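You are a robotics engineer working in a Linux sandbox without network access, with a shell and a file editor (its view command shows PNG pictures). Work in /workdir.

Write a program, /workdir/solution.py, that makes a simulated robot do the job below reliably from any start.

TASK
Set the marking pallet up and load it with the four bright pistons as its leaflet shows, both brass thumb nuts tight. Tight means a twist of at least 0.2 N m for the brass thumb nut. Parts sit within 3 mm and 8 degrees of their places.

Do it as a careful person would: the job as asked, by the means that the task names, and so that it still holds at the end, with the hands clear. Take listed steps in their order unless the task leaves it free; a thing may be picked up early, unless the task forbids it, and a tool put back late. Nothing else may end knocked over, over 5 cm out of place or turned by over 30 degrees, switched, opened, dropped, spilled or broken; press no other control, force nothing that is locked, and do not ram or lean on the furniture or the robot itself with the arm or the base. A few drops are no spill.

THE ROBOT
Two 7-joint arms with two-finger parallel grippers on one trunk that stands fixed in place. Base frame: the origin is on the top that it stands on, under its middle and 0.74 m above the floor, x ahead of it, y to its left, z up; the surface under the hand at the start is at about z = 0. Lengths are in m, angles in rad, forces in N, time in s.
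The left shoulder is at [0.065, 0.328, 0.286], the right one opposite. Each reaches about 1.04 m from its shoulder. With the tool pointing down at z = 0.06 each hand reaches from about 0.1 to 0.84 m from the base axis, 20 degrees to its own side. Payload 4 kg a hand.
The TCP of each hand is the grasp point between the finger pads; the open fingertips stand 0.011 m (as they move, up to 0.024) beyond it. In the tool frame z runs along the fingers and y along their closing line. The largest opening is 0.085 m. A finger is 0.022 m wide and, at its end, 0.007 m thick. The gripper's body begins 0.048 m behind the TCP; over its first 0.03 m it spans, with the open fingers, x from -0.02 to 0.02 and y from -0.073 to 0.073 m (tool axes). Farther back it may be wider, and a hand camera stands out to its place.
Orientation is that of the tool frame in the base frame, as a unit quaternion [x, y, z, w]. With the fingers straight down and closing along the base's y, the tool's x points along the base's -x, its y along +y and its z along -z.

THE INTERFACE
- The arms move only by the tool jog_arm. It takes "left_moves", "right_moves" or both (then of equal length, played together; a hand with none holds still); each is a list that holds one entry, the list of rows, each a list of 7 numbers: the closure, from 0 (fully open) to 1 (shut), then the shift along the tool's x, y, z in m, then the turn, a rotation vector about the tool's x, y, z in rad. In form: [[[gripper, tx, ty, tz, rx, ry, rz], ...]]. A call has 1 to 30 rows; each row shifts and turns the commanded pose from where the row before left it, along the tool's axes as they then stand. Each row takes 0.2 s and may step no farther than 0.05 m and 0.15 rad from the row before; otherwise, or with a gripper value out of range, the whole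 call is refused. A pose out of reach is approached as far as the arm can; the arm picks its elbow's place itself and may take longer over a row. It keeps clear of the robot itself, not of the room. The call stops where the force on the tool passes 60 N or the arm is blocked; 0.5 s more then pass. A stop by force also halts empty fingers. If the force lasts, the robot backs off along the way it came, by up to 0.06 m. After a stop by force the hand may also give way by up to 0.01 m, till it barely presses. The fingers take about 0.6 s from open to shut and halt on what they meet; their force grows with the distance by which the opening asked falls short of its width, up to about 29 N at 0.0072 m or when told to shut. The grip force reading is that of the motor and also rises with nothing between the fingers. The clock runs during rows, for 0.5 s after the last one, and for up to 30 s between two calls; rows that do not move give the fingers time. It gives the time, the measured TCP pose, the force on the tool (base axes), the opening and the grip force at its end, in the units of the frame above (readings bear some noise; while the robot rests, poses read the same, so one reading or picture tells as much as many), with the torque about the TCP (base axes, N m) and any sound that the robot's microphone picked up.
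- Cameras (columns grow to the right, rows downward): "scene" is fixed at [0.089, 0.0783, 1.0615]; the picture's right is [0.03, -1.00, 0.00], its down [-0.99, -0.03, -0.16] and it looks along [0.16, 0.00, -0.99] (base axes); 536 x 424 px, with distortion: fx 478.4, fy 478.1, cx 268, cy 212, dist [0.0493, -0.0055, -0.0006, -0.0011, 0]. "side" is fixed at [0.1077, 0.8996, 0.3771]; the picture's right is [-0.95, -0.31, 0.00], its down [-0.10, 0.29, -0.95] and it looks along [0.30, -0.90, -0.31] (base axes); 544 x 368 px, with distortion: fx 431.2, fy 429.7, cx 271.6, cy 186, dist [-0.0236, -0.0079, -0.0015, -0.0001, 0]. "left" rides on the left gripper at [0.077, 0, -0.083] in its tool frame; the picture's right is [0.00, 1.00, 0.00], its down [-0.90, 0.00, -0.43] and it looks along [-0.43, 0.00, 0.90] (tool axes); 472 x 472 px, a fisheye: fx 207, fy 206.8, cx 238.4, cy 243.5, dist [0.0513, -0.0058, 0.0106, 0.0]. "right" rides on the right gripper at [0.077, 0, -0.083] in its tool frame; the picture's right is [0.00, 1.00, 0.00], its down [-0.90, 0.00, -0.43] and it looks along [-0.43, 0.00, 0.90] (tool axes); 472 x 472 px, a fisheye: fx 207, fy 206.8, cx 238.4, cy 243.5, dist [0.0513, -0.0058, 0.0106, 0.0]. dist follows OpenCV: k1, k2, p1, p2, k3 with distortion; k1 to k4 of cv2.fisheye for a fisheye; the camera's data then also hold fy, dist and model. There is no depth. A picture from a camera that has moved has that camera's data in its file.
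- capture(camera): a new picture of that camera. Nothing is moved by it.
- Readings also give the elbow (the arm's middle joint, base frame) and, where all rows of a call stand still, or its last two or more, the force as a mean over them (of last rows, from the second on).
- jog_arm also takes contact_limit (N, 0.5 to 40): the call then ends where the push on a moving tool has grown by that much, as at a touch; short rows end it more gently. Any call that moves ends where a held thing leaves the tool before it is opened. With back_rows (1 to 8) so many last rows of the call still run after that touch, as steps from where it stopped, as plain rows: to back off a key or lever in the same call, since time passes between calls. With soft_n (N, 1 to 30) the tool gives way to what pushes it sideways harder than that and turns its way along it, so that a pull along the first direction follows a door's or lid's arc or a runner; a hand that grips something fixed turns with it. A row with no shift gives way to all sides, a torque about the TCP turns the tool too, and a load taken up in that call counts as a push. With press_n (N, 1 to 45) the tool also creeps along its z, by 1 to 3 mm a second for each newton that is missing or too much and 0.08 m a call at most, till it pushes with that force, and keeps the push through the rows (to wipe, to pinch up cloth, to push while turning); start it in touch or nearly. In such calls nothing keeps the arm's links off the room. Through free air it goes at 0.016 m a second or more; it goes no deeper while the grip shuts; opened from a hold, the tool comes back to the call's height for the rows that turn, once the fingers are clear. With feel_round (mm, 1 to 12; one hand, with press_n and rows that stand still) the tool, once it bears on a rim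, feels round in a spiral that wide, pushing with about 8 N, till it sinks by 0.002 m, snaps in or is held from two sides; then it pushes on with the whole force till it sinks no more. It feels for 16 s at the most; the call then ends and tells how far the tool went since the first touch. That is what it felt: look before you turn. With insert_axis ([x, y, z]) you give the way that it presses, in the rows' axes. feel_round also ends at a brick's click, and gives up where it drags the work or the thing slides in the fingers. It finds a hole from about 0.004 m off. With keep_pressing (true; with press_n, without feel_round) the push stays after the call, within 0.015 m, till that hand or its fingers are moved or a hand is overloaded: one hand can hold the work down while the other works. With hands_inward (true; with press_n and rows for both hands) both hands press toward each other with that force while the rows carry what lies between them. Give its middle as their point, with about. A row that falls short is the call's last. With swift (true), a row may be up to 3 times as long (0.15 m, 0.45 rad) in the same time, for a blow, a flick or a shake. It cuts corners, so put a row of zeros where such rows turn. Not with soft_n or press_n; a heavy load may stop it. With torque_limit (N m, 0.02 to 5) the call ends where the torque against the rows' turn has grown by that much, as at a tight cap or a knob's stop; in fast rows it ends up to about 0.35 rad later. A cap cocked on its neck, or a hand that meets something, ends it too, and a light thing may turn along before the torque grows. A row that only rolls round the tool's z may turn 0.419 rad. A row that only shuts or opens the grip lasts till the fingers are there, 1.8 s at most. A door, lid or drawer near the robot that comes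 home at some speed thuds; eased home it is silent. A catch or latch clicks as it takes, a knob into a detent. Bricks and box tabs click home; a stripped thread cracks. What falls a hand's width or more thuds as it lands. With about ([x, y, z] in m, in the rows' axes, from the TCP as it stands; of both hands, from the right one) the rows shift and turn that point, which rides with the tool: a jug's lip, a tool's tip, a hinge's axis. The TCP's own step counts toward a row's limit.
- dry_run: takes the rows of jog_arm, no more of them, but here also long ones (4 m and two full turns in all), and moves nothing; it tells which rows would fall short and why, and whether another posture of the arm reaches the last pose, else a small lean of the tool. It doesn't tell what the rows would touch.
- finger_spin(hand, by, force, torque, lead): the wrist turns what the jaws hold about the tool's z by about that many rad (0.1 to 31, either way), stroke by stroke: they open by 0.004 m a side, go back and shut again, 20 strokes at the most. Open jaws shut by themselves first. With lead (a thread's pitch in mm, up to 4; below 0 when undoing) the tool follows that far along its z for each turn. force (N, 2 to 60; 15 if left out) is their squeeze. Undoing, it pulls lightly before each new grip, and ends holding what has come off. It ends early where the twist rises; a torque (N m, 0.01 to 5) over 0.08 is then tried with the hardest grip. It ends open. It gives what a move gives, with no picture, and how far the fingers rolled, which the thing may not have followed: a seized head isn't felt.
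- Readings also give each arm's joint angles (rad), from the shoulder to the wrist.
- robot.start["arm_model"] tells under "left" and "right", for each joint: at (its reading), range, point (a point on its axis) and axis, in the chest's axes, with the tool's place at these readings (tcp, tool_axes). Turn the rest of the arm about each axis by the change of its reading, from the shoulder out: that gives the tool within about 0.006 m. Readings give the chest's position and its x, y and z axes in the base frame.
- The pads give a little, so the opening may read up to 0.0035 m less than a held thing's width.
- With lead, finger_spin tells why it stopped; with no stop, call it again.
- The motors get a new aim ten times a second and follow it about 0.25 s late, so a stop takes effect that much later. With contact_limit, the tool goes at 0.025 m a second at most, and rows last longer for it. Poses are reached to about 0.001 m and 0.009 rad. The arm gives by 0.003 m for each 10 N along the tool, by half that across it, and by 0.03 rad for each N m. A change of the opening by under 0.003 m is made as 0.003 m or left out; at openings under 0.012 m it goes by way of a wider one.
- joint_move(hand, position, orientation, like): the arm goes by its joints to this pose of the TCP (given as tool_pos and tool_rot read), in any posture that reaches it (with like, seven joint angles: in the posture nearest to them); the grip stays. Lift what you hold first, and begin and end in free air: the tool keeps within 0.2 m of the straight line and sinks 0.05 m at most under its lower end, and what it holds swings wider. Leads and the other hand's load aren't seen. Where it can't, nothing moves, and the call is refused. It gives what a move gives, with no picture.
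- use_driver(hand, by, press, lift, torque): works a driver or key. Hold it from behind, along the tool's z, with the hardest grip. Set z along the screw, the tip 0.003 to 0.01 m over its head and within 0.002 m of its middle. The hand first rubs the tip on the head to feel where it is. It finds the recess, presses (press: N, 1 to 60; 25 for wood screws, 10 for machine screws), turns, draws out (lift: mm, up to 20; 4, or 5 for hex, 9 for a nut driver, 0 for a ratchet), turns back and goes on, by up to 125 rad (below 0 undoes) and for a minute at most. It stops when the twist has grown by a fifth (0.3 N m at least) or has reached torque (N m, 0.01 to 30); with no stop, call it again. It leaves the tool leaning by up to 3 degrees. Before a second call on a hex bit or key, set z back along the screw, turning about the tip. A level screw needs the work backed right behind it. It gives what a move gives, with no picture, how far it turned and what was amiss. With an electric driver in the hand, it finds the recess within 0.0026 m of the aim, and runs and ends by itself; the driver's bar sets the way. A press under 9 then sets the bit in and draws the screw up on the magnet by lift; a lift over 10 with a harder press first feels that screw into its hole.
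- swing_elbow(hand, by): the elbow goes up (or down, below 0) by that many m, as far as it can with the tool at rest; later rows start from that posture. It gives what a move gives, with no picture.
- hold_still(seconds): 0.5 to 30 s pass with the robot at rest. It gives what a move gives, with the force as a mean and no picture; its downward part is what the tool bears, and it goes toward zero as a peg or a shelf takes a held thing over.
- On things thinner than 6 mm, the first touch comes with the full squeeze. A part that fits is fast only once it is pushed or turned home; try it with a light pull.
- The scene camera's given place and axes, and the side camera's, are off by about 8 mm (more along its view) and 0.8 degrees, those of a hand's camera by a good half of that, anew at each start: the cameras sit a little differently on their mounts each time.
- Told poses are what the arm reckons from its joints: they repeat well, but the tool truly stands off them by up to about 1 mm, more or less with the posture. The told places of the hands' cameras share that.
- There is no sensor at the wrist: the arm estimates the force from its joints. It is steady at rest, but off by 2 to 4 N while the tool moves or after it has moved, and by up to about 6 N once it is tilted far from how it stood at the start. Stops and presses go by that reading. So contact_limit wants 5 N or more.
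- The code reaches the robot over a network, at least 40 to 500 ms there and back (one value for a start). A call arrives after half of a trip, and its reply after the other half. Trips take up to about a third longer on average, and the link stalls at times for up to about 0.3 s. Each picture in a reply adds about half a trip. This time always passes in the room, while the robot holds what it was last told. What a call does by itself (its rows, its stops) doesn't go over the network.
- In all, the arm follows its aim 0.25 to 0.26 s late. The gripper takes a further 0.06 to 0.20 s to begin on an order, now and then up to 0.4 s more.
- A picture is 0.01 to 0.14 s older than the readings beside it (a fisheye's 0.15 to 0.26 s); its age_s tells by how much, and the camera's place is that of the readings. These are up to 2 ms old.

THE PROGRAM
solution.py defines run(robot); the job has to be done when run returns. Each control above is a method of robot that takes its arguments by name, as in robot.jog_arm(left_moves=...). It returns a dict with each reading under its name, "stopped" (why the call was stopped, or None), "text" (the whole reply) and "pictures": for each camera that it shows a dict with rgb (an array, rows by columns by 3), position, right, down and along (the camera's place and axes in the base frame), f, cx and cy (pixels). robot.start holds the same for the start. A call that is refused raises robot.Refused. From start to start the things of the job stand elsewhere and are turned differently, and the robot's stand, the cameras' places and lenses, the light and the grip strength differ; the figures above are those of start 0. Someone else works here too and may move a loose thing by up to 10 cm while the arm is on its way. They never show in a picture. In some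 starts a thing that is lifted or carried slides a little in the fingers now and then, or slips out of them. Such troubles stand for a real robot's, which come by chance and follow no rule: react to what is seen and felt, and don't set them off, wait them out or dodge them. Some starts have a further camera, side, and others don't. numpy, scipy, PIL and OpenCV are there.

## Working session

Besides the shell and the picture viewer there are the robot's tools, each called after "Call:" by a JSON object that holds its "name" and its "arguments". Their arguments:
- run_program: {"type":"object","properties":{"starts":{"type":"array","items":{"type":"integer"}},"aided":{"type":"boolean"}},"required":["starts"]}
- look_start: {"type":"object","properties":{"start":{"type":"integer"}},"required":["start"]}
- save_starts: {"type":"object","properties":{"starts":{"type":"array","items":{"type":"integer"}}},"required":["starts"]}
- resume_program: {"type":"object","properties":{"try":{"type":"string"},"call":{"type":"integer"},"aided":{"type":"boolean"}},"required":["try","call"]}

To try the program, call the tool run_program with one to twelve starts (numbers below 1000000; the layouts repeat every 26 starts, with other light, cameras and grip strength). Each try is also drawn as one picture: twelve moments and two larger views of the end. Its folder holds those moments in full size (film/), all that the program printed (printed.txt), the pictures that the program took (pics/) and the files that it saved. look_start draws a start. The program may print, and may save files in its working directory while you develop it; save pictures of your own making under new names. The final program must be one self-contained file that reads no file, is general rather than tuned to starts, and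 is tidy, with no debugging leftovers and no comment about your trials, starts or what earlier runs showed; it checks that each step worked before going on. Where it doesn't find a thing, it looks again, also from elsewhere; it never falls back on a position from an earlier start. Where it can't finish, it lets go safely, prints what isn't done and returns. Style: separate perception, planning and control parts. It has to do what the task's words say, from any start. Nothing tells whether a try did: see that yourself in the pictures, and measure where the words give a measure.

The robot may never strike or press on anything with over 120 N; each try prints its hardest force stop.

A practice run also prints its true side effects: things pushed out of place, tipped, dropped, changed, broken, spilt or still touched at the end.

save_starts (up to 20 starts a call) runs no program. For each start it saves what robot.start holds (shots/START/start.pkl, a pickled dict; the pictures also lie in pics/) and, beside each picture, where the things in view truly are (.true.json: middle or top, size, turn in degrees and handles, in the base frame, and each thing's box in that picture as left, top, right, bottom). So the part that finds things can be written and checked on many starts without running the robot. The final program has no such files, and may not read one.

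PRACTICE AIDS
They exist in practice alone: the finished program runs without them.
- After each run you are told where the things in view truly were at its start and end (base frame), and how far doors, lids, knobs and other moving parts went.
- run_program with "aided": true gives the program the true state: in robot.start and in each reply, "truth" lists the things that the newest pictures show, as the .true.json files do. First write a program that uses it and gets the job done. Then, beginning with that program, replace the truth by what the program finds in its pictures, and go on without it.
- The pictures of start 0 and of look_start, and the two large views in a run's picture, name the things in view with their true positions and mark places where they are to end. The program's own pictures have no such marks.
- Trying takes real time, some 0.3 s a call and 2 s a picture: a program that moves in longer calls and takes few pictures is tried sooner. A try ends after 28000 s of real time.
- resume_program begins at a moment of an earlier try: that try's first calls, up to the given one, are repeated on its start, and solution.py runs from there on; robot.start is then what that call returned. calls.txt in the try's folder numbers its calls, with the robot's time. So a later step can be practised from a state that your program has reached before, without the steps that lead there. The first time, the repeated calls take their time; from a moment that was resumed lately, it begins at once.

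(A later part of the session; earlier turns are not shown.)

```bash
cd /workdir && cat src/50_layout.py src/60_space.py
```

```text
# ======================================================================================
# Perception: the bench, the pallet, the kit board and the leaflets
# ======================================================================================

CELL = 0.005
GRID_X, GRID_Y = np.arange(-0.25, 0.95, CELL), np.arange(-0.9, 1.3, CELL)


def plan_of(views, layer, height):
    """A colour layer as seen from above at one height, and how well each cell was seen."""
    cells = np.stack(np.broadcast_arrays(GRID_X[:, None], GRID_Y, height), axis=-1)
    total, weight = np.zeros((2,) + cells.shape[:2], np.float32)
    for view in views:
        pixels = view.project(cells)
        drop = unit(view.eye - cells)[..., 2]
        share = view.sample(view.unblocked(), pixels) * ramp(drop, 0.1, 0.6) * view.trust
        share *= (2 * MM / np.maximum(view.pixel_size(cells), MM)) ** 2
        total += share * view.sample(view.layer(layer), pixels)
        weight += share
    return total / (weight + 1e-6), weight > 0.03


def stamp(probes, yaws):
    """How well a pattern of (plan, points, weight) probes matches at each cell, and at which yaw."""
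    best = np.full((len(GRID_X), len(GRID_Y)), -np.inf, np.float32)
    best_yaw, rim = np.zeros_like(best), 64
    padded = [np.pad(plan * np.float32(weight / len(points)), rim) for plan, points, weight in probes]
    for yaw in yaws:
        score = np.zeros_like(best)
        for plan, (_, points, _) in zip(padded, probes):
            for i, j in np.round(points @ turn(Z, yaw)[:2, :2].T / CELL).astype(int) + rim:
                score += plan[i:i + score.shape[0], j:j + score.shape[1]]
        best_yaw[score > best] = yaw
        best = np.maximum(best, score)
    return best, best_yaw


def peak_of(score, yaws, height):
    i, j = np.unravel_index(np.argmax(score), score.shape)
    return score[i, j], flat_pose(GRID_X[i], GRID_Y[j], height, float(yaws[i, j]))


def signed_plan(views, layer, height):
    """1 where the colour is, -1 where it is not, and 0 where nothing was seen."""
    plan, seen = plan_of(views, layer, height)
    return (2 * plan - 1) * seen


def rectangle(half_x, half_y, spacing):
    corners = np.array([(half_x, half_y), (-half_x, half_y), (-half_x, -half_y), (half_x, -half_y)])
    return np.vstack([line(a, b, spacing)[0] for a, b in zip(corners, np.roll(corners, 1, axis=0))])


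def levelled(frame):
    """A pose of the pallet, laid flat on the bench."""
    return flat_pose(*frame[:2, 3], PALLET_TOP, yaw_of(frame))


def find_pallet(view):
    """Looks for the pallet's coloured rings and its outline in one picture."""
    probes = [(signed_plan([view], "grey", PALLET_TOP), rectangle(0.095, 0.09, 0.06), 0.25),
              (signed_plan([view], "grey", PALLET_TOP), rectangle(0.118, 0.112, 0.06), -0.15)]
    for colour, seats in SEATS.items():
        rings = [circle(0.0155, np.array([x, y, 0]) * MM, Z, 1)[0][::2, :2] for x, y in seats]
        probes.append((plan_of([view], colour, PALLET_TOP)[0], np.vstack(rings), 0.5))
    _, frame = peak_of(*stamp(probes, np.radians(np.arange(0, 180, 4))), PALLET_TOP)
    return fit_board(PALLET, frame, [(view, view.blockers)], (10, 10, 8, 1, 1, 5))


def fit_board(model, frame, sights, spread):
    """Fits the pallet or the kit board both ways round; only the key's socket tells them apart."""
    twins = [frame, frame @ flat_pose(0, 0, 0, np.pi)]
    fits = [fit_edges(model, twin, sights, spread, (6, 4, 3, 2, 1.5)) for twin in twins]
    return max(fits, key=lambda fit: fit.support + 0.3 * fit_edges(
        Model(model.paints[1:2]), fit.frame, sights, (1, 1, 0, 0, 0, 0), (2,)).support)


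def find_kit(views, pallet):
    plan = signed_plan(views, "paper", KIT_TOP)
    cells = np.stack(np.broadcast_arrays(GRID_X[:, None], GRID_Y, 0.01), axis=-1)
    plan[PALLET.solid[:1].moved(pallet).distance(cells) < 0.005] = -1
    probes = [(plan, rectangle(0.088, 0.135, 0.04), 0.4), (plan, rectangle(0.04, 0.08, 0.06), 0.2),
              (plan, rectangle(0.108, 0.155, 0.04), -0.4)]
    score, frame = peak_of(*stamp(probes, np.radians(np.arange(0, 180, 3))), KIT_TOP)
    sights = [(view, view.blockers) for view in views if view.trust == 1]
    if score < 0.45:
        return None
    return fit_board(KIT, frame, sights, (8, 8, 0, 0, 0, 3)).frame if sights else frame


def find_leaflets(views):
    """The leaflets stand at the bench's far side, leaning back, and face the robot."""
    probes = []
    for up in (0.012, 0.08, 0.15, 0.22, 0.29):
        x, _, z = apply(LEAFLET_SLOPE, up * Z)
        plan = signed_plan(views, "paper", z)
        probes += [(plan, np.array([(x, -0.2), (x, 0.2)]), 0.05), (plan, np.array([(x, -0.222), (x, 0.222)]), -0.05)]
    across = np.linspace(-0.2, 0.2, 9)
    for up, weight in ((0.008, 0.2), (-0.012, -0.2), (0.304, 0.05), (0.325, -0.05)):
        x, _, z = apply(LEAFLET_SLOPE, up * Z)
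        probes.append((signed_plan(views, "paper", z), np.stack(np.broadcast_arrays(x, across), -1), weight))
    score, yaws = stamp(probes, np.radians(np.arange(-24, 25, 2)))
    score[GRID_X < 0.35] = 0
    sights, leaflets = [(view, view.blockers) for view in views if view.trust == 1], []
    while len(leaflets) < 2:
        match, frame = peak_of(score, yaws, 0.0)
        if match < 0.42:
            break
        if sights:
            frame = fit_edges(LEAFLET, frame, sights, (8, 8, 0, 0, 0, 2), (5, 3, 2)).frame
        leaflets.append(frame)
        score[:, np.abs(GRID_Y - frame[1, 3]) < 0.42] = 0
    return leaflets


def find_bench_end(views, beyond):
    """The y of the bench's left end: the longest line past a given y where the wood gives out."""
    wood, seen = plan_of(views, "wood", 0.0)
    step = (wood[:, :-4] - wood[:, 4:]) * (seen[:, :-4] & seen[:, 4:])
    score = ndimage.uniform_filter1d(step.sum(axis=0), 3) * (GRID_Y[2:-2] > beyond)
    return GRID_Y[2:-2][np.argmax(score)] if score.max() * CELL > 0.1 else None
# ======================================================================================
# Planning: free space, postures and routes
# ======================================================================================

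SWIVELS = np.radians([0, -15, 15, -30, 30, -50, 50, -75, 75])
LEVERS = np.array([0.7, 0.7, 0.45, 0.55, 0.25, 0.33, 0.1])
LINK_RADII = np.array([0.066] * 4 + [0.06] * 5 + [0.05] * 2)
RAISED = np.array([0, 0.1, 0, 1.15, 0, 1.75, 0])
ROUTE_MARGIN, SIGHT = 0.014, 0.03


@functools.lru_cache(maxsize=None)
def hand_balls(opening, grain):
    """The hand as balls, from the fingertips back, with the sharp corners that meet things first."""
    hand = hand_solid(opening)
    corners = [(x * PAD_WIDTH / 2, y * (opening / 2 + out), fingertip(opening), 0)
               for x in (-1, 1) for y in (-1, 1) for out in (0, 0.007)]
    corners += [np.array(corner) * MM for corner in ((-37, 0, -86, 3), (37, 0, -86, 3), (93, 0, -75, 3))]
    body = np.vstack([hand.balls(grain), camera_mounts().balls(0.014), corners])
    return body[np.argsort(-body[:, 2])]


def travel(a, b):
    """About how far the arm's farthest points go between two postures."""
    return norm((a - b) * LEVERS)


class Space:
    """What one arm has to keep clear of, and the postures and routes that do."""

    def __init__(self, chain, solid):
        self.chain, self.solid = chain, solid

    def hand_room(self, tools, body):
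        """The clearance of balls that ride on the tool, for each of its poses."""
        room = np.full(tools.shape[:-2], SIGHT)
        for chunk in np.array_split(body, -(-len(body) // 48)):
            points = apply(tools, chunk[:, :3])
            near = self.solid.around(points, chunk[:, 3].max() + SIGHT)
            room = np.minimum(room, (near.distance(points) - chunk[:, 3]).min(axis=-1))
        return room

    def arm_room(self, q, body):
        """The clearance of the links from the room, and of the hand from the upper arm."""
        shoulder, elbow, wrist, tool = (v[..., None, :] if v.shape[-1] == 3 else v for v in self.chain.joints(q))
        back = apply(tool, [-0.17 * Z])
        points = np.concatenate([a + np.array(shares)[:, None] * (b - a) for a, b, shares in (
            (shoulder, elbow, (0.45, 0.63, 0.82, 1)), (elbow, wrist, (0.2, 0.4, 0.6, 0.8, 1)),
            (wrist, back, (0.5, 1)))], axis=-2)
        room = (self.solid.around(points, 0.1).distance(points) - LINK_RADII).min(axis=-1)
        hand, upper = apply(tool, body[:, :3]) - shoulder, elbow - shoulder
        share = np.clip(np.sum(hand * upper, axis=-1) / self.chain.upper ** 2, 0, 1)
        own = norm(hand - share[..., None] * upper) - body[:, 3] - LINK_RADII[0]
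        return np.minimum(room, own.min(axis=-1))

    def room(self, q, body):
        return np.minimum(self.arm_room(q, body), self.hand_room(self.chain.tool(q), body))

    def postures(self, tools, *onward):
        """For each pose the easiest posture and its cost, and those at poses that follow from it."""
        body = hand_balls(0.04, 0.02)
        found = np.zeros((1 + len(onward), len(tools), 7))
        costs = np.full(len(tools), np.inf)
        reach = norm(tools[:, :3, 3] - self.chain.hand * tools[:, :3, 2] - self.chain.shoulder)
        possible = (reach > 0.235) & (reach < self.chain.upper + self.chain.fore - 0.004)
        for swivel in SWIVELS:
            todo = np.nonzero(possible & (costs > swivel ** 2 + 0.25))[0]
            if not len(todo):
                break
            q, good = self.chain.solve(tools[todo], swivel)
            chain = [q]
            for goals in onward:
                there, miss = self.chain.refine(q, goals[todo], 4)
                good &= (miss < MM) & (np.abs(there - q).max(axis=-1) < 1.0)
                chain.append(there)
            chain = np.array(chain)
            slack = self.chain.slack(chain).min(axis=0)
            room = self.arm_room(chain, body).min(axis=0)
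            cost = (swivel ** 2 + np.sum(ramp(slack, 0.25, 0.0) ** 2, axis=-1)
                    + ramp(chain[..., 3].min(axis=0), 0.6, 0.1) + ramp(room, SIGHT, 0.0))
            better = good & (slack.min(axis=-1) > 0.04) & (room > 0.004) & (cost < costs[todo])
            costs[todo[better]], found[:, todo[better]] = cost[better], chain[:, better]
        return costs, *found

    def route(self, start, goal, body):
        """Postures between which straight moves of the joints are free, or None."""
        ends = np.array([start, goal])
        end_room = self.room(ends, body)

        def is_free(q):
            away = np.stack([travel(q, end) for end in ends], axis=-1)
            return self.room(q, body) > np.minimum(ROUTE_MARGIN, (end_room - 2 * MM + 0.05 * away).min(axis=-1))

        nodes, verdicts = ends, {}
        for vias in self.detours(ends):
            vias = vias[(self.chain.slack(vias).min(axis=-1) > 0.05) & is_free(vias)]
            nodes = np.vstack([nodes, vias[:40]])
            lengths = travel(nodes[:, None], nodes) + 0.05
            for edge, free in verdicts.items():
                lengths[edge] = lengths[edge[::-1]] = lengths[edge] if free else np.inf
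            for _ in range(80):
                reached, previous = dijkstra(lengths, indices=1, return_predecessors=True)
                if np.isinf(reached[0]):
                    break
                path = [0]
                while path[-1] != 1:
                    path.append(int(previous[path[-1]]))
                for edge in zip(path, path[1:]):
                    if edge not in verdicts:
                        a, b = nodes[list(edge)]
                        steps = np.linspace(a, b, 3 + int(np.abs(a - b) @ LEVERS / 0.025))
                        verdicts[edge] = verdicts[edge[::-1]] = is_free(steps).all()
                    if not verdicts[edge]:
                        lengths[edge] = lengths[edge[::-1]] = np.inf
                        break
                else:
                    return nodes[path[1:]]
        return None

    def detours(self, ends):
        """Ever wilder postures to pass through: the straight way lifted, then drawn in, then any."""
        line = np.linspace(*ends, 5)
        tools = self.chain.tool(line)
        yield np.vstack([self.chain.refine(line, shifted(tools, lift * Z))[0] for lift in (0.03, 0.07, 0.13, 0.22)])
        yield np.vstack([line + share * (RAISED - line) * [0, 1, 1, 1, 1, 1, 0] for share in (0.4, 0.7, 1)])
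        chance = np.random.default_rng(0)
        for spread in (0.25, 0.5, 0.8, 1.1):
            yield ends[0] + chance.random((120, 1)) * (ends[1] - ends[0]) + chance.normal(0, spread, (120, 7))
```

```bash
cd /workdir && sed -n 30,68p runs/031_start73/printed.txt | cut -c1-200; sed -n 218,345p runs/031_start73/printed.txt | cut -c1-170 | grep -v "pallet sup\|held sup"
```

```text
     update 4.6 s
     + wide piston (193.0 234.2 -0.0) yaw -0.2 tilt 0.0 sc 0.88 gr 1.42 S bore 0.0
     + wide piston (26.1 434.9 -0.0) yaw -0.0 tilt 0.0 sc 0.88 gr 1.64 S bore 0.0
     + blue spigot (139.5 833.0 10.3) yaw -132.8 tilt 19.9 sc 0.79 gr 2.02 L
     + index pin (585.2 795.0 16.0) yaw -0.0 tilt 0.0 sc 0.79 gr 2.36 S
     + spacer sleeve (374.6 827.6 20.0) yaw 0.8 tilt 0.0 sc 0.50 gr 1.96 S
== mount (-1.5 2.4 -0.3) yaw 0.6 tilt 0.4 pallet (300.6 516.0 18.0) yaw -91.6 tilt 0.0
  #18 l joint  [333.1 718.7 196.7] e F[-1.  -0.7 -1.4] op 85.3 t 95 
  #19 l jog_a  [333.  718.7 196.9] e[ 0.  -0.2 -0.1] F[-1.2 -0.6 -1.1] op 85.3 t 96 
  #20 capture
     + index pin (599.6 757.8 16.0) yaw 0.3 tilt 0.0 sc 0.82 gr 1.57 S
  #21 l joint  [294.4 702.9 196.8] e F[0.7 0.3 0.9] op 85.3 t 105 
  #22 l jog_a  [294.3 703.  196.8] e[ 0.2  0.1 -0.2] F[0.8 0.3 0.7] op 85.3 t 106 
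  #23 capture
  #24 l joint  [510.9 775.3 111.2] e F[-1.3  0.4 -0.5] op 85.3 t 114 
  #25 l jog_a  [510.7 775.4 111.2] e[-0.2  0.3  0.2] F[-1.2  0.6 -0.7] op 85.3 t 116 
  #26 capture
     focus index pin (585.6 794.1 16.0) yaw -0.3 tilt 0.0 sc 1.12 gr 0.83 S d [ 0.4 -0.9  0. ] r [ 0.   0.  -0.3]
== SURVEY
     blue spigot (262.0 722.5 20.7) yaw -1.0 tilt 1.7 sc 0.85 gr 1.35 L
     blue spigot (143.6 826.0 15.8) yaw -128.2 tilt 20.1 sc 0.89 gr 1.42 L
     index pin (434.2 457.7 16.0) yaw -0.4 tilt 0.0 sc 1.12 gr 1.17 S
     index pin (467.8 530.2 16.0) yaw 1.4 tilt 0.0 sc 1.10 gr 1.19 S
     index pin (585.6 794.1 16.0) yaw -0.3 tilt 0.0 sc 1.12 gr 0.83 S
     index pin (599.7 758.3 16.0) yaw -0.7 tilt 0.0 sc 1.05 gr 0.85 S
     key (396.0 702.0 20.0) yaw 87.9 tilt 0.0 sc 0.95 gr 1.20 S
     mask plate (373.4 241.7 0.0) yaw 95.1 tilt 0.0 sc 0.91 gr 2.25 S
     narrow piston (213.4 342.4 -0.0) yaw 20.1 tilt 0.0 sc 0.94 gr 1.13 S bore 0.0
     narrow piston (139.0 591.3 -0.0) yaw -0.0 tilt 0.0 sc 1.04 gr 1.15 S bore 0.0
     red spigot (191.6 723.1 20.0) yaw -0.4 tilt 0.0 sc 1.00 gr 1.26 S
     red spigot (262.3 819.6 20.0) yaw -0.4 tilt 3.1 sc 0.82 gr 1.36 L
     spacer sleeve (374.3 781.4 20.0) yaw -1.8 tilt 0.0 sc 1.02 gr 1.15 S
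     spacer sleeve (375.1 829.1 20.0) yaw 0.7 tilt 0.0 sc 1.04 gr 1.19 S
     thumb nut (422.7 772.1 20.0) yaw -0.9 tilt 0.0 sc 0.99 gr 1.21 S
     thumb nut (423.1 827.7 20.0) yaw 0.2 tilt 0.0 sc 0.93 gr 1.26 S
     wide piston (193.0 234.2 -0.0) yaw -0.2 tilt 0.0 sc 0.88 gr 1.42 S bore 0.0
     wide piston (26.1 434.9 -0.0) yaw -0.0 tilt 0.0 sc 0.88 gr 1.64 S bore 0.0
== STATE 26 blue spigot
== PICK blue spigot (143.6 826.0 15.8) yaw -128.2 tilt 20.1 sc 0.89 gr 1.42 L left cost 1.7 pitch 8 grip 0 goal 3.3s
== PICK index pin (585.6 794.1 16.0) yaw -0.3 tilt 0.0 sc 1.12 gr 0.83 S left cost 1.2 pitch 8 grip 0 goal 3.8s
  #126 l joint  [495.3 721.5 143.3] e F[-1.1  0.4  0.8] op 85.3 t 339 
  #127 l joint  [572.  801.8 112.9] e F[ 0.5 -0.4 -0.7] op 85.3 t 342 
  #128 l jog_a  [571.6 802.2 113.1] e[-0.3  0.2  0.2] F[ 0.8 -0.2 -0.8] op 39.6 t 343 
  #129 capture
     focus index pin (585.9 794.4 16.0) yaw 0.3 tilt 0.0 sc 1.05 gr 0.92 S d [0.3 0.3 0. ] r [0.  0.  0.6]
  #130 l jog_a  [572.5 802.6 113.1] e[0.2 0.3 0.2] F[-1.  -0.1 -0.5] op 39.6 t 346 
  #131 l jog_a {'contact_limit': 9} [580.8 797.   42.9] e[ 0.1 -0.4 -0.7] F[0.2 0.1 0.8] op 39.6 t 350 
  #132 capture
     focus index pin (585.9 794.4 16.0) yaw -0.3 tilt 0.0 sc 0.96 gr 0.63 S d [-0.  0.  0.] r [ 0.   0.  -0.5]
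  #133 l jog_a  [580.7 797.2  43. ] e[-0.  -0.2 -0.6] F[-0.1  0.1  0.8] op 13.6 t 352 
  #134 l jog_a  [581.1 796.7 163.5] e[ 0.4 -0.7 -0.1] F[ 0.1  1.5 -0.7] op 13.6 t 354 
== PUT (383.8 553.7 24.0) yaw -152.0 tilt 0.0 cost 0.8
  #135 l joint  [517.6 681.2 170.5] e F[0.5 1.9 0.2] op 13.6 t 359 
  #136 l joint  [389.7 553.8 163.2] e F[ 1.   0.3 -1.8] op 13.6 t 363 
  #137 l jog_a  [389.9 553.8 163.1] e[0.4 0.3 0.2] F[ 1.1  0.4 -2. ] op 13.6 t 364 
  #138 capture
  #139 l jog_a  [389.6 553.6 162.9] e[0.1 0.  0. ] F[ 0.   0.4 -1.8] op 13.6 t 366 
  #140 l jog_a {'contact_limit': 12} [388.5 553.9  75.5] e[-1.   0.3 -0.1] F[-0.7  1.4  1. ] op 13.6 t 371 
  #141 capture
     tab hole off by [-0.3 -0.3 -0. ]
  #142 l jog_a  [388.9 554.   70. ] e[-0.6  0.6 -0. ] F[ 0.3 -0.1  0.5] op 13.6 t 372 
  #143 l jog_a {'contact_limit': 8} [388.4 553.8  51.1] e[-1.1  0.4  1.1] F[-1.6  0.   2.8] op 13.6 t 375 
  #144 l jog_a  [389.  553.8  49.8] e[-0.5  0.4 -0.2] F[-0.3  0.4  2.5] op 22.4 t 376 
  #145 l jog_a  [389.4 553.7 100.7] e[-0.1  0.3  0.7] F[ 0.5  0.4 -1.7] op 22.4 t 378 
  #146 capture
     seated index pin (383.7 553.9 23.8) yaw -152.1 tilt 0.0 sc 0.75 gr 0.85 S vs release d [-0.1 -0.5 -0.2] r [ 0.  0. -0.] vs goal d [ 0.5  0.2 -0.2] r [-0.  0. -0.]
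     tab hole off by [ 0.2  0.1 -0. ]
  #147 l jog_a  [389.1 553.2 163.7] e[-0.4 -0.2  0.8] F[ 0.2  0.3 -2.2] op 22.4 t 380 
== STATE 147 index pin
== PICK index pin (434.2 457.7 16.0) yaw -0.4 tilt 0.0 sc 1.12 gr 1.17 S left cost 0.5 pitch 0 grip 0 goal 0.6s
  #148 l joint  [433.8 457.6 114.6] e F[-0.2  1.9 -0.4] op 22.4 t 383 
  #149 l jog_a  [433.8 457.5 114.6] e[-0.4 -0.2  0.4] F[-0.2  2.  -0.3] op 39.6 t 384 
  #150 capture
     focus index pin (433.8 457.9 16.0) yaw 1.2 tilt 0.0 sc 1.09 gr 0.92 S d [-0.4  0.2  0. ] r [ 0.  -0.   1.6]
  #151 l jog_a  [433.8 457.5 114.6] e[-0.  -0.4  0.4] F[ 0.   2.1 -0.2] op 39.6 t 387 
  #152 l jog_a {'contact_limit': 9} [434.3 457.8  44.7] e[ 0.5 -0.1  0.5] F[ 0.9 -0.3  0.8] op 39.6 t 390 
  #153 capture
     focus index pin (433.8 458.1 16.0) yaw 1.2 tilt 0.0 sc 0.97 gr 0.62 S d [-0.   0.2  0. ] r [ 0. -0. -0.]
  #154 l jog_a  [434.2 457.8  44.7] e[ 0.4 -0.1  0.5] F[ 1.1 -0.5  0.8] op 13.6 t 392 
  #155 l jog_a  [434.  457.5 164.1] e[ 0.2 -0.4 -0.1] F[-0.5  0.5 -2.3] op 13.6 t 395 
== PUT (381.6 473.4 24.0) yaw 14.6 tilt 0.0 cost 0.4
  #156 l joint  [382.  473.6 164.4] e F[ 1.4  0.9 -0.6] op 13.6 t 396 
  #157 l jog_a  [382.2 473.4 164.1] e[ 0.   0.  -0.6] F[ 1.5  0.5 -0.5] op 13.6 t 397 
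  #158 capture
  #159 l jog_a  [382.1 473.3 164.9] e[-0.1 -0.2  0.2] F[ 1.3  0.1 -0.1] op 13.6 t 399 
  #160 l jog_a {'contact_limit': 12} [382.9 473.6  76.3] e[0.7 0.1 0.6] F[0.5 0.6 0.4] op 13.6 t 404 
  #161 capture
     tab hole off by [ 0.1  1.  -0. ]
  #162 l jog_a  [382.5 474.7  71.1] e[0.2 0.1 0.6] F[ 0.7 -0.6  0.2] op 13.6 t 406 
  #163 l jog_a {'contact_limit': 8} [382.7 474.6  52.4] e[ 0.4 -0.   1.9] F[-1.8 -1.4  4.3] op 13.6 t 408 
  #164 l jog_a {'contact_limit': 8} [382.7 474.6  52.4] e[ 0.4 -0.   1.9] F[-1.5 -1.3  4.2] op 13.6 t 409 
  #165 l jog_a  [382.6 474.5  52.4] e[ 0.3 -0.1  1.9] F[0.2 0.  0.2] op 22.4 t 410 
  #166 l jog_a  [382.7 474.6 101.1] e[ 0.4 -0.   0.6] F[ 0.5  0.7 -3. ] op 22.4 t 413 
  #167 capture
     seated index pin (381.6 473.9 23.6) yaw 14.7 tilt 0.0 sc 0.70 gr 0.86 S vs release d [ 0.3  0.6 -0.4] r [-0. -0. -0.] vs goal d [ 0.6 -0.1 -0.4] r [-0.  0.  0.]
     tab hole off by [ 0.1  1.  -0. ]
  #168 l jog_a  [382.9 474.7 165.6] e[0.6 0.1 0.9] F[ 0.4  0.3 -2.4] op 22.4 t 415 
== STATE 168 index pin
== PICK index pin (599.7 758.3 16.0) yaw -0.7 tilt 0.0 sc 1.05 gr 0.85 S left cost 2.8 pitch 8 grip 0 goal 5.2s
  #169 l joint  [563.2 644.5 266. ] e F[ 0.5 -0.5 -0.6] op 22.4 t 424 
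  #170 l joint  [600.6 786.  355.2] e F[ 0.6 -0.2 -0.4] op 22.4 t 427 
  #171 l joint  [591.7 771.5 112.4] e F[ 1.4  0.8 -0.1] op 22.4 t 429 
  #172 l jog_a  [591.5 771.5 112.5] e[-0.3 -0.5 -0.4] F[1.3 0.9 0. ] op 39.6 t 430 
  #173 capture
     focus index pin (599.7 758.6 16.0) yaw -0.7 tilt 0.0 sc 1.05 gr 0.92 S d [-0.   0.3  0. ] r [ 0. -0. -0.]
  #174 l jog_a  [591.6 771.5 112.5] e[-0.2 -0.7 -0.4] F[ 1.3  0.9 -0.2] op 39.6 t 433 
  #175 l jog_a {'contact_limit': 9} [596.8 763.1  42.9] e[ 0.1 -0.7 -0.7] F[ 0.1 -0.7  0.8] op 39.6 t 437 
  #176 capture
     focus index pin (600.5 758.7 16.0) yaw -0.9 tilt 0.0 sc 0.79 gr 0.63 S d [0.8 0.2 0. ] r [ 0.  -0.  -0.2]
  #177 l jog_a  [596.8 763.3  43.2] e[ 0.1 -0.5 -0.4] F[ 0.3 -0.6  0.9] op 14.0 t 439 
  #178 l jog_a  [596.2 763.2 163.4] e[-0.5 -0.6 -0.2] F[ 1.1 -0.3 -0.3] op 14.0 t 442 
== PUT (219.8 558.0 24.0) yaw -122.6 tilt 0.0 cost 1.3
  #179 l joint  [435.2 713.9 185.5] e F[ 2.2  0.6 -1.3] op 14.0 t 446 
  #180 l joint  [224.9 557.9 162.6] e F[ 1.8  1.5 -0.1] op 13.6 t 450 
  #181 l jog_a  [225.3 557.7 162.8] e[-0.1 -0.1 -0.1] F[1.6 1.5 0. ] op 13.6 t 451 
  #182 capture
  #183 l jog_a  [225.3 557.7 162.7] e[ 0.  -0.  -0.2] F[1.7 1.5 0.2] op 13.6 t 453 
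  #184 l jog_a {'contact_limit': 12} [225.5 557.9  76. ] e[0.2 0.2 1.1] F[0.  0.6 1.3] op 13.6 t 458 
  #185 capture
     tab hole off by [-0.  -0.7 -0. ]
  #186 l jog_a  [224.7 557.8  70.6] e[-0.6  0.1  0.7] F[ 0.5 -0.1  1.4] op 13.6 t 461 
  #187 l jog_a {'contact_limit': 8} [224.8 557.6  50.9] e[-0.5 -0.1  1. ] F[-1.3  0.8  1.7] op 13.6 t 463 
  #188 l jog_a  [224.8 557.6  50.8] e[-0.5 -0.1  0.9] F[-0.7  0.5  1.5] op 22.4 t 464 
  #189 l jog_a  [225.7 557.3 101.1] e[ 0.4 -0.4  1.2] F[ 0.6 -0.2 -1.1] op 22.4 t 466 
  #190 capture
     seated index pin (219.8 558.0 24.0) yaw -122.6 tilt 0.0 sc 0.00 gr 0.85 S vs release d [ 0. -0.  0.] r [0. 0. 0.] vs goal d [0. 0. 0.] r [ 0.  0. -0.]
     tab hole off by [-0.  -0.7 -0. ]
     - index pin (219.8 558.0 24.0) yaw -122.6 tilt 0.0 sc 0.00 gr 0.85 S
     focus index pin (219.8 558.0 24.0) yaw -122.6 tilt 0.0 sc 0.00 gr 0.85 S d [ 0. -0.  0.] r [0. 0. 0.]
  #191 l jog_a  [225.4 557.4 164.5] e[ 0.1 -0.3  1.6] F[-0.1  0.  -1.6] op 22.4 t 469 
== STATE 191 index pin
== INSPECT
  #192 l joint  [377.4 418.2 154.2] e F[-1.   1.  -0.2] op 22.4 t 480 
  #193 l jog_a  [377.6 418.5 154.2] e[ 0.   0.5 -0.1] F[-0.7  1.  -0.1] op 85.3 t 482 
  #194 capture
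  #195 l joint  [377.3 613.9 153.9] e F[-0.6 -1.1 -0.1] op 85.3 t 484 
  #196 l jog_a  [377.5 613.5 154. ] e[-0.1  0.2 -0.3] F[-0.6 -1.2 -0.4] op 85.3 t 486 
  #197 capture
     + index pin (207.5 576.1 12.5) yaw 30.0 tilt 44.4 sc 0.53 gr 1.38 L
     + index pin (220.0 557.5 24.0) yaw -90.5 tilt 0.0 sc 0.69 gr 1.11 S
  #198 l joint  [293.2 577.8 137. ] e F[2.2 0.4 0.1] op 85.3 t 491 
  #199 l jog_a  [293.9 578.1 136.9] e[-0.2  0.2 -0.1] F[ 2.   0.4 -0.9] op 85.3 t 492 
  #200 capture
```

View /workdir/runs/031_start73/film/03_343s.png

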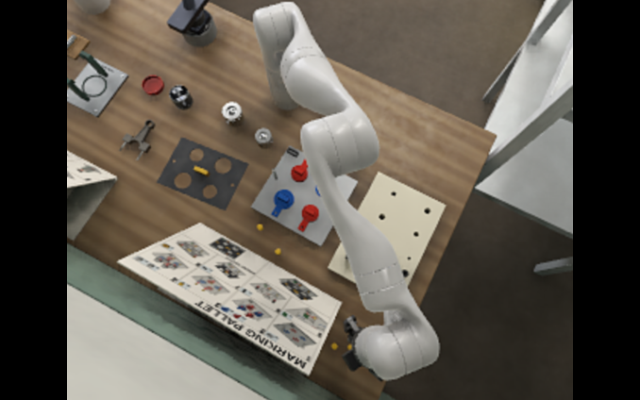

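```bash
cd /workdir && cat src/58_scene.py
```

```text
class Scene:
    """What is known of the bench, kept up to date from the hands' pictures."""

    def __init__(self):
        self.views, self.parts, self.leaflets = [], [], []
        self.pallet = self.kit = self.bench_end = self.changed = None
        self.clutter, self.ground = Solid(), Ground()
        self.leads, self.upset, self.begun, self.epoch = [], {PIN}, set(), 0

    def read_layout(self, views):
        """Finds the things that stay where they are; what a picture doesn't show is kept."""
        if self.pallet is None:
            fits = [find_pallet(view) for view in views]
            fit = max(fits, key=lambda f: f.support * min(1, f.counts[0] / 400))
            if fit.support < 0.6 or fit.counts[0] < 300:
                return
            self.pallet = levelled(fit.frame)
        kit = find_kit(views, self.pallet)
        self.kit = self.kit if kit is None else kit
        self.leaflets = find_leaflets(views) or self.leaflets
        beyond = (self.pallet if self.kit is None else self.kit)[1, 3] + 0.08
        self.bench_end = find_bench_end(views, beyond) or self.bench_end or beyond

    def middle(self):
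        """The middle of the work place."""
        return np.mean([frame[:3, 3] for _, frame in self.boards()], axis=0)

    def expect_change(self, point, kind):
        """Notes that things near a point may no longer lie as they were seen, and that a kind may have fallen."""
        self.changed, self.epoch, self.leads = np.array(point) * [1, 1, 0], len(self.views), []
        self.upset.add(kind)

    def boards(self):
        return [(model, frame) for model, frame in ((PALLET, self.pallet), (KIT, self.kit)) if frame is not None]

    def furniture(self):
        things = self.boards() + [(LEAFLET, frame) for frame in self.leaflets]
        return joined(model.solid.moved(frame) for model, frame in things)

    def room(self):
        """The bench top, the wall behind the leaflets, and the space past the bench's end behind the arm."""
        wall = min([frame[0, 3] for frame in self.leaflets], default=0.55) / MM + 190
        return (block((-1500, 1500), (-2000, 2000), (-200, 0)) + block((wall, 1500), (-2000, 2000), (0, 2000))
                + block((-900, 50), (self.bench_end / MM, 2000), (0, 2000)) + self.stands())

    def stands(self):
        return joined(LEAFLET_STAND.moved(frame) for frame in self.leaflets)

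    def obstacles(self, but=None):
        return self.room() + self.furniture() + self.clutter + self.solids(but)

    def solids(self, but=None):
        return joined(part.solid for part in self.parts if part is not but)

    def sight(self, view, but=None):
        """A picture with all that may hide something in it."""
        return view, view.blockers + self.furniture().grown(-0.7 * MM) + self.solids(but).grown(-0.3 * MM)

    def levels_under(self, start, ray, but=None, doubt=0.015):
        """The heights of the tops on which a thing along a ray may stand; the mask plate has holes."""
        plates = [(model.blob.moved(frame), 2 * doubt) for model, frame in self.boards()]
        plates += [(part.solid[1:], np.inf) for part in self.parts if part.kind is MASK and part is not but]
        levels = [0.0]
        for plate, margin in plates:
            centre, axes, half = plate.centre[0], plate.axes[0], plate.half[0]
            point = start + ray * (centre[2] + half[2] + 0.02 - start[2]) / ray[2]
            inside = np.min((half - np.abs((point - centre) @ axes))[:2])
            if inside > -doubt:
                levels = [centre[2] + half[2]] + levels * int(inside < margin)
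        return levels

    def stands_firm(self, kind, frame, known):
        """Whether a level pose is at one of a kind's places, or else stands on or in the top under it."""
        if any(norm((self.pallet @ goal - frame)[:3, 3] * [1, 1, 0.5]) < 0.006 for goal in kind.goals):
            return True
        feet = frame[2, 3], apply(frame, kind.model.hull)[:, 2].min()
        levels = self.levels_under(apply(frame, kind.look(tilt_of(frame)).middle), -Z, known, 0.003)
        return np.abs(np.subtract.outer(feet, levels)).min() < 1.5 * MM

    def loose(self, kind):
        return [part for part in self.parts if part.kind is kind and part.goal is None]

    def missing(self, kind):
        return sum(part.kind is kind and part.trusted for part in self.parts) < len(kind.goals)

    def hints(self, kinds, near):
        """Points worth a close look for some kinds, the best first, each with the doubtful part there, if any."""
        colours = {kind.model.colour for kind in kinds}
        hints = [(part.score, part.kind.model.colour, part.middle, part)
                 for part in self.parts if part.kind in kinds and not part.trusted]
        hints += [(LIKELY, colour, point, None) for colour, point in self.leads if colour in colours]
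        hints = [(score - 0.3 * norm(point - near), *rest, point, part) for score, *rest, point, part in hints]
        return [(point, part) for worth, colour, point, part in sorted(hints, key=lambda hint: -hint[0])
                if worth > LIKELY or colour in BRIGHT]

    def open_goals(self, kind):
        return [goal for goal in kind.goals if all(part.goal is not goal for part in self.parts)]

    def next_kind(self):
        """The kind of the leaflet's first step that is still to do."""
        return next((kind for kind in STEPS if self.open_goals(kind)), None)

    def claim_goal(self, part):
        """Counts a part as seated if it is seen in one of its open places; a pin has to pass through a tab too."""
        for goal in self.open_goals(part.kind):
            distance, angle = part.kind.mismatch(part.frame, self.pallet @ goal)
            if (part.score > LIKELY and distance < 0.0025 and angle < 0.12
                    and (part.kind is not PIN or norm(self.tab_offset(goal)) < 0.0025)):
                part.goal = goal
                self.begun.add(part.kind)

    def notice_seated(self, part):
        """Counts a part that shows in its place as seated; a nut counts only once it is felt to be tight."""
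        if part.kind is not NUT:
            self.claim_goal(part)

    def stud_under(self, part):
        """The place of the stud on which a nut sits that is still to be tightened, if it does."""
        for goal in self.open_goals(NUT) if part.kind is NUT and not part.fallen else ():
            offset = (part.frame - self.pallet @ goal)[:3, 3]
            if norm(offset[:2]) < 0.008 and offset[2] > -0.004:
                return goal
        return None

    def strays(self):
        """Loose parts that lie on the pallet."""
        plate = PALLET.solid[:1].moved(self.pallet)
        return [part for part in self.parts if part.goal is None and part.score > LIKELY
                and plate.distance(part.middle * [1, 1, 0] + 0.01 * Z) < 0.002]

    def witnesses(self, part, view):
        """The sharpest earlier pictures that show a place from other sides than this one does."""
        point, chosen = part.middle, [view]
        earlier = [v for v in self.views[part.since:] if v is not view and v.pixel_size(point) < 2.2 * MM]
        for other in sorted(earlier[-40:], key=lambda v: v.pixel_size(point)):
            if (all(unit(point - other.eye) @ unit(point - v.eye) < 0.97 for v in chosen)
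                    and other.sees(point) and other.blockers.entry(other.eye, point) > 1):
                chosen.append(other)
        return chosen[1:3]

    def refine(self, part, view, known=None):
        """A part fitted to a picture, and to earlier ones as far as they agree."""
        kind, model = part.kind, part.model
        reaches = (9, 6) * (model in kind.looks[:1]) + (4, 3, 2, 1.5)
        sights = [self.sight(v, known) for v in [view] + self.witnesses(part, view)]
        frame = part.frame
        fit = fit_edges(model, frame, sights[:1], part.spread, reaches)
        if fit.supports[0] > 0.35 and len(sights) > 1:
            joint = fit_edges(model, fit.frame if part.spread is STEADY else frame, sights, part.spread, reaches)
            if joint.supports[0] > fit.supports[0] - 0.08:
                fit = joint
        strain = 0.0
        if part.spread is STEADY:
            middle = apply(fit.frame, model.middle)
            strain = 0.3 * ramp(abs(middle[2] - part.middle[2]), 0.003, 0.007)
            fit.frame = turned(fit.frame, swing(fit.frame[:3, :3] @ frame[2, :3], Z), middle)
            fit.frame[2, 3] = frame[2, 3]
            strain += 0.3 * (not self.stands_firm(kind, fit.frame, known))
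        elif fit.supports[0] > 0.35:
            fit = self.rested(model, fit, sights[:len(fit.supports)], known)
        agreeing = sum(max(0, support - 0.4) for support in fit.supports[1:])
        score = fit.supports[0] + 0.15 * agreeing + 0.03 * (part.spread is STEADY) - strain
        if kind in PISTONS:
            score = piston_score(kind, fit.frame, sights, score)
        if kind is SLEEVE:
            outline, _ = match_outlines(view, model, fit.frame[None], sights[0][1], self.lookalikes("dark", known))
            score *= ramp(outline[0], 0.15, 0.6)
        if tilt_of(fit.frame) > FALLEN:
            score -= 0.2 * ramp(abs(self.clearance(model, fit.frame, known)), 0.003, 0.01)
        return Part(kind, fit.frame, part.spread, score, part.since, view.pixel_size(part.middle), None, fit.counts[0])

    def orient(self, part, view, known=None):
        """Settles what a part's outline leaves open: where a piston's bore points, which end of the key is its top."""
        model, point = part.kind.model, part.middle
        if part.kind is KEY and part.fallen and label_contrast(part.frame, view) < 0:
            part.frame = turned(part.frame, turn(part.frame[:3, 1], np.pi), point)
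        if part.kind in PISTONS and not part.fallen:
            views = [v for v in self.views[part.since:] if v.sees(point) and v.blockers.entry(v.eye, point) > 1]
            views.sort(key=lambda v: -norm(np.cross(unit(v.eye - point), part.frame[:3, 2])) / v.pixel_size(point))
            sights = [self.sight(v, known) for v in views[:8]]
            sights = [s for s in sights if fit_edges(model, part.frame, [s], STEADY, ()).support > 0.4]
            angle, part.bore = bore_angle(part.kind, part.frame, sights)
            part.frame = part.frame @ flat_pose(0, 0, 0, angle * (part.bore > 0))

    def clearance(self, model, frame, known):
        """How far a thing in this pose would float over all that could bear it, or else sink into it."""
        firm = joined(p.solid for p in self.parts if (p.goal is not None or p.kind is MASK) and p is not known)
        return (self.room() + self.furniture() + firm).distance(apply(frame, model.hull)).min()

    def rested(self, model, fit, sights, known):
        """A fit slid along the line of sight till it touches what lies under it, if the pictures agree."""
        view = sights[0][0]
        ray = unit(apply(fit.frame, model.middle) - view.eye)
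        lowest = apply(fit.frame, model.hull)[:, 2].min()
        drop = min((level - lowest for level in self.levels_under(view.eye, ray, known)), key=abs)
        again = fit_edges(model, shifted(fit.frame, ray * drop / ray[2]), sights, (3, 3, 0.2, 1.5, 1.5, 5), (2, 1.5))
        return again if again.support > fit.support - 0.04 else fit

    def seats_near(self, kind, view, ray):
        """The open places of a kind that lie along a ray."""
        frames = [self.pallet @ goal for goal in self.open_goals(kind)]
        return [frame for frame in frames
                if norm(np.cross(apply(frame, kind.model.middle) - view.eye, ray)) < kind.model.blob_radius]

    def guesses(self, kind, tilts, view, ray, known):
        """Poses of a kind, at some tilts, whose outlines match what is seen along a ray."""
        fallen, (_, blockers) = tilts[0] > 0, self.sight(view, known)
        model, turns = kind.look(math.radians(tilts[0])), resting_turns(kind, tilts)
        levels = self.levels_under(view.eye, ray, known)
        frames = np.concatenate([resting_poses(model, turns, view, ray, level) for level in levels])
        matches = match_outlines(view, model, frames, blockers, self.lookalikes(model.colour, known))
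        seats = self.seats_near(kind, view, ray) if kind in (self.next_kind(), *self.begun) and not fallen else []
        return best_outlines(kind, *matches, 10 if fallen else 4) + [(SURE, frame) for frame in seats]

    def identify(self, view, ray, colour, known=None, tracked=None):
        """The part of this colour that best explains what is seen along a ray, if any does.

        Of two poses that fit alike, the one that accounts for more edges is the better. A kind that
        nothing has upset is taken to be fallen only if it fits much better so. On the crowded
        pallet a slender part may also be propped up half way.
        """
        kinds = [kind for kind in STEPS if kind.model.colour == colour and self.open_goals(kind)]
        found, since = [tracked] * bool(tracked), known.since if known else self.epoch
        attitudes = [(tilts, kind) for kind in kinds for tilts in kind.attitudes]
        if np.isfinite(PALLET.bulk.moved(self.pallet).grown(0.01).entry(view.eye, view.eye + ray)):
            attitudes += [((45,), kind) for kind in kinds if kind in SLENDER]
        for tilts, kind in sorted(attitudes, key=lambda pair: pair[0]):
            fallen = tilts[0] > 0
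            if fallen and kind not in self.upset and any(part.score > CERTAIN for part in found):
                continue
            for i, (outline, frame) in enumerate(self.guesses(kind, tilts, view, ray, known)):
                rests = np.abs(frame[2, :3]).max() > 0.999 or kind.is_round
                for spread in [STEADY] * int(rests) + [LEANING] * int(not rests or fallen and i < 2):
                    part = self.refine(Part(kind, frame, spread, since=since), view, known)
                    part.score = 0.75 * part.score + 0.25 * outline - fallen * (0.03 if kind in self.upset else 0.1)
                    found.append(part)
        found = [part for part in found if part.score > LIKELY]
        return max(found, default=None, key=lambda part: part.score * (
            1 + part.edges / max(other.edges for other in found if other.kind is part.kind)))

    def lookalikes(self, colour, but=None):
        """Known things that show the same colour."""
        solid = joined(part.solid for part in self.parts if part is not but and part.kind.model.colour == colour)
        if colour in SEATS:
            solid += joined(rod(41, (0, 1), x, y) for x, y in SEATS[colour]).moved(self.pallet)
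        return solid

    def unexplained(self, view, colour, but=None):
        """Rays through the middles of the patches of a colour that nothing known accounts for."""
        mask = (view.layer(colour) * view.unblocked() > 0.5).astype(np.uint8)
        rays = view.rays(np.stack([columns, rows], axis=-1))
        spots = view.eye + rays * (-view.eye[2] / np.minimum(rays[:, 2:], -0.3))
        beyond = 0.0 if colour == "dark" else 0.06
        keep = (rays[:, 2] < -0.3) & (spots[:, 1] < self.bench_end + beyond)
        keep &= (spots[:, 0] > -0.04 - 2 * beyond) & (spots[:, 0] < 0.8)
        hiding = self.lookalikes(colour, but) + self.stands()
        hiding += self.furniture() if colour == "silver" else Solid()
        if colour == "dark":
            hiding += joined(solid.moved(frame) for model, frame in self.boards() for _, solid in model.paints[1:])
            hiding += joined(part.solid for part in self.loose(MASK))
        keep[keep] = np.isinf(hiding.grown(2 * MM).entry(view.eye, spots[keep]))
        mask[rows[~keep], columns[~keep]] = 0
        _, _, stats, centres = cv2.connectedComponentsWithStats(mask)
        radii = [kind.model.blob_radius for kind in STEPS if kind.model.colour == colour]
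        found = []
        for area, ray in zip(stats[1:, cv2.CC_STAT_AREA], view.rays(centres[1:])):
            grain = view.pixel_size(view.eye + ray * (0.02 - view.eye[2]) / ray[2])
            if grain < 2.4 * MM and 0.4 * min(radii) < grain * math.sqrt(area) < 2.6 * max(radii):
                found.append(ray)
        return found

    def in_sight(self, view, part):
        _, blockers = self.sight(view, part)
        points = apply(part.frame, part.model.blob.grown(-MM).hull().reshape(-1, 3))
        points = points[points[:, 2] >= np.median(points[:, 2]) - MM]
        clear = view.sample(view.unblocked(), view.project(points)) > 0.99
        return np.mean(clear & (blockers.entry(view.eye, points) > 1)) > 0.75

    def update(self, view, focus=None, enough=np.inf):
        """Checks the loose parts in a new picture and looks for missing ones.

        The part in focus is identified afresh, unless it fits well enough where it was.
        """
        self.views.append(view)
        for part in [p for p in self.parts if p.goal is None]:
            if part is focus:
                self.recheck(part, view, enough, False)
            elif view.pixel_size(part.middle) < max(MM, 0.8 * part.grain) and self.in_sight(view, part):
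                self.recheck(part, view, CERTAIN if part.spread is STEADY else np.inf, part.score > SURE)
        self.find_missing(view)
        fixed = self.furniture() + self.stands()
        self.ground.note(view, fixed + joined(part.solid for part in self.parts if part.trusted))
        self.clutter = self.ground.clutter(self.bench_end, fixed + self.solids())

    def find_missing(self, view):
        """Adds the missing parts that a picture shows; a bright patch that matches none is kept as a lead."""
        self.leads = [(colour, point) for colour, point in self.leads if self.solids().distance(point) > 0.015]
        for colour in dict.fromkeys(kind.model.colour for kind in STEPS if self.missing(kind)):
            for ray in self.unexplained(view, colour):
                part = self.identify(view, ray, colour)
                if part and (self.solids() + self.stands()).distance(part.middle) > 2 * MM:
                    self.orient(part, view)
                    self.parts.append(part)
                    self.notice_seated(part)
                elif not part and colour in BRIGHT:
                    self.leads.append((colour, view.eye + ray * (0.02 - view.eye[2]) / ray[2]))
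        self.parts = [part for part in self.parts if part.trusted or self.missing(part.kind)]

    def recheck(self, part, view, enough, spared):
        """Fits a part anew; one that isn't confirmed is forgotten, or only doubted if it is to be spared."""
        seen = self.refine(part, view, part)
        if seen.score < enough:
            colour, ray = part.kind.model.colour, unit(part.middle - view.eye)
            if seen.score < SURE:
                patches = [other for other in self.unexplained(view, colour, part)
                           if norm(np.cross(other, part.middle - view.eye)) < 0.025]
                ray = max(patches, key=ray.dot, default=ray)
            seen = self.identify(view, ray, colour, part, seen) or seen
        if seen.score > LIKELY:
            self.orient(seen, view, part)
            vars(part).update(vars(seen))
            self.notice_seated(part)
        elif spared:
            part.score = SURE
        else:
            self.parts.remove(part)

    def check_seated(self, views):
        """Forgets the seated parts that these pictures should show in their places and don't."""
        for part in [p for p in self.parts if p.goal is not None]:
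            sights = [self.sight(view, part) for view in views if self.in_sight(view, part)]
            if sights:
                fits = [fit_edges(part.kind.model, shifted(part.frame, lift * MM * Z), sights, SEATED, (4, 3, 2, 1.5))
                        for lift in (0, 5, 10)]
                best = max(fits, key=lambda fit: fit.support + 0.08 * (fit is fits[0]))
                distance, _ = part.kind.mismatch(best.frame, self.pallet @ part.goal)
                if (max(best.supports) + FAINT * (part.kind in PISTONS) < LIKELY
                        or distance > 0.003 and best.support > FAIR):
                    self.parts.remove(part)

    def loaded_pallet(self):
        """The pallet and what is seated on it as one model, for the load hides many of the pallet's own edges."""
        paints, bulk = list(PALLET.paints), PALLET.bulk
        for part in [p for p in self.parts if p.goal is not None]:
            frame = inverse(self.pallet) @ part.frame
            if part.kind in PISTONS:
                bulk += part.kind.model.solid.moved(frame).grown(MM)
            else:
                paints += [(colour, solid.moved(frame)) for colour, solid in part.kind.model.paints]
        return Model(paints, PALLET.marks, PALLET.spacing / MM, bulk)

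    def fit_pallet(self, model, view, frame, reaches):
        loose = joined(part.solid for part in self.parts if part.goal is None).grown(0.5 * MM)
        return fit_edges(model, frame, [(view, view.blockers + loose)], (4, 4, 0.4, 0.1, 0.1, 2), reaches)

    def follow_pallet(self, view):
        """Fits the pallet in a new picture; small differences are mostly the arm's errors and count only in part."""
        model = self.loaded_pallet()
        fit = self.fit_pallet(model, view, self.pallet, (3, 2, 1.5, 1.5))
        if fit.counts[0] > 60 and fit.support < FAIR:
            anew = levelled(find_pallet(view).frame)
            anew = anew @ flat_pose(0, 0, 0, np.pi * (anew[:, 0] @ self.pallet[:, 0] < 0))
            fits = [self.fit_pallet(model, view, frame, (6, 4, 3, 2, 1.5)) for frame in (self.pallet, anew)]
            fit = max([fit] + [f for f in fits if f.counts[0] > 60], key=lambda f: f.support)
        if fit.counts[0] > 60 and fit.support > FAIR:
            distance, _ = gap(fit.frame, self.pallet)
            moved = distance > 1.5 * MM and fit.support > self.fit_pallet(model, view, self.pallet, ()).support + 0.2
            self.set_pallet(between(self.pallet, fit.frame, 1.0 if moved else 0.4 * min(1, MM / distance)))

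    def set_pallet(self, frame):
        frame = levelled(frame)
        for part in self.parts:
            if part.goal is not None:
                part.frame = frame @ inverse(self.pallet) @ part.frame
        self.pallet = frame

    @staticmethod
    def find_held(view, kind, grip, tool, hold):
        """Where a held part sits in the tool's axes; it may have slid down or swung between the pads."""
        sights, fits, pivot = [(view, view.blockers)], [], apply(hold, grip.centre)
        axes, lean = swing(tool[:3, 2], -Z) @ tool[:3, :3], np.pi - tilt_of(tool)
        for swung in (0, -7, 7, -16, 16, -28, 28):
            guess = tool @ turned(hold, turn(Y, math.radians(swung)), pivot)
            spread = (0.35 + lean, 0.5, 1.5, 0.3, 3 if swung else 0.7, 1.5)
            for slid in (0, 3, 6, 10):
                fit = fit_edges(kind.model, shifted(guess, -slid * MM * Z), sights, spread, (4, 3, 2, 1.5), axes)
                if not fits or fit.support > 0.7 or not swung and fit.support > FAIR:
                    fits.append((fit.support - 0.05 * bool(slid) - 0.08 * bool(swung), fit))
            best = max(fits, key=lambda option: option[0])[1]
            if best.support > (CERTAIN if swung else LIKELY):
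                break
        return Fit(inverse(tool) @ best.frame, best.supports, best.counts)

    def find_seated(self, view, kind, frame, known=None):
        """A part at the pose in which it was put down."""
        fit = fit_edges(kind.model, frame, [self.sight(view, known)], SEATED, (3, 2, 1.5))
        score, spread = fit.support + FAINT * (kind in PISTONS), STEADY if tilt_of(frame) < 0.1 else LEANING
        return Part(kind, fit.frame, spread, score, len(self.views), view.pixel_size(frame[:3, 3]))

    def spigot_at(self, goal):
        """The seated spigot whose tab belongs over one of the pins' places."""
        spigots = [part for part in self.parts if part.kind in SPIGOTS and part.goal is not None]
        return next((part for part in spigots if norm((part.goal - goal)[:2, 3]) < 0.05), None)

    def tab_offset(self, goal):
        """How far the hole in a spigot's tab is from the pallet's hole under a pin's place."""
        spigot = self.spigot_at(goal)
        if spigot is None:
            return np.ones(3)
        return (apply(spigot.frame, np.array(TAB_HOLE) * MM) - apply(self.pallet, goal[:3, 3])) * [1, 1, 0]

    def follow_tab(self, view, goal):
        """Fits the turn of the spigot at a pin's place, which is free till it is pinned."""
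        part = self.spigot_at(goal)
        seat, sights = self.pallet @ part.goal, [self.sight(view, part)]
        guesses = [part.kind.twin(seat, part.frame, True), *(seat @ pose(matrix=turn(Z, np.radians(range(-35, 36, 7)))))]
        fits = [fit_edges(part.kind.model, guess, sights, (0.3, 0.3, 0.2, 0.1, 0.1, 4), (4, 3, 2, 1.5))
                for guess in guesses]
        best = max(fits, key=lambda fit: fit.support + 0.04 * (fit is fits[0]))
        if best.support > LIKELY:
            part.frame = best.frame
```

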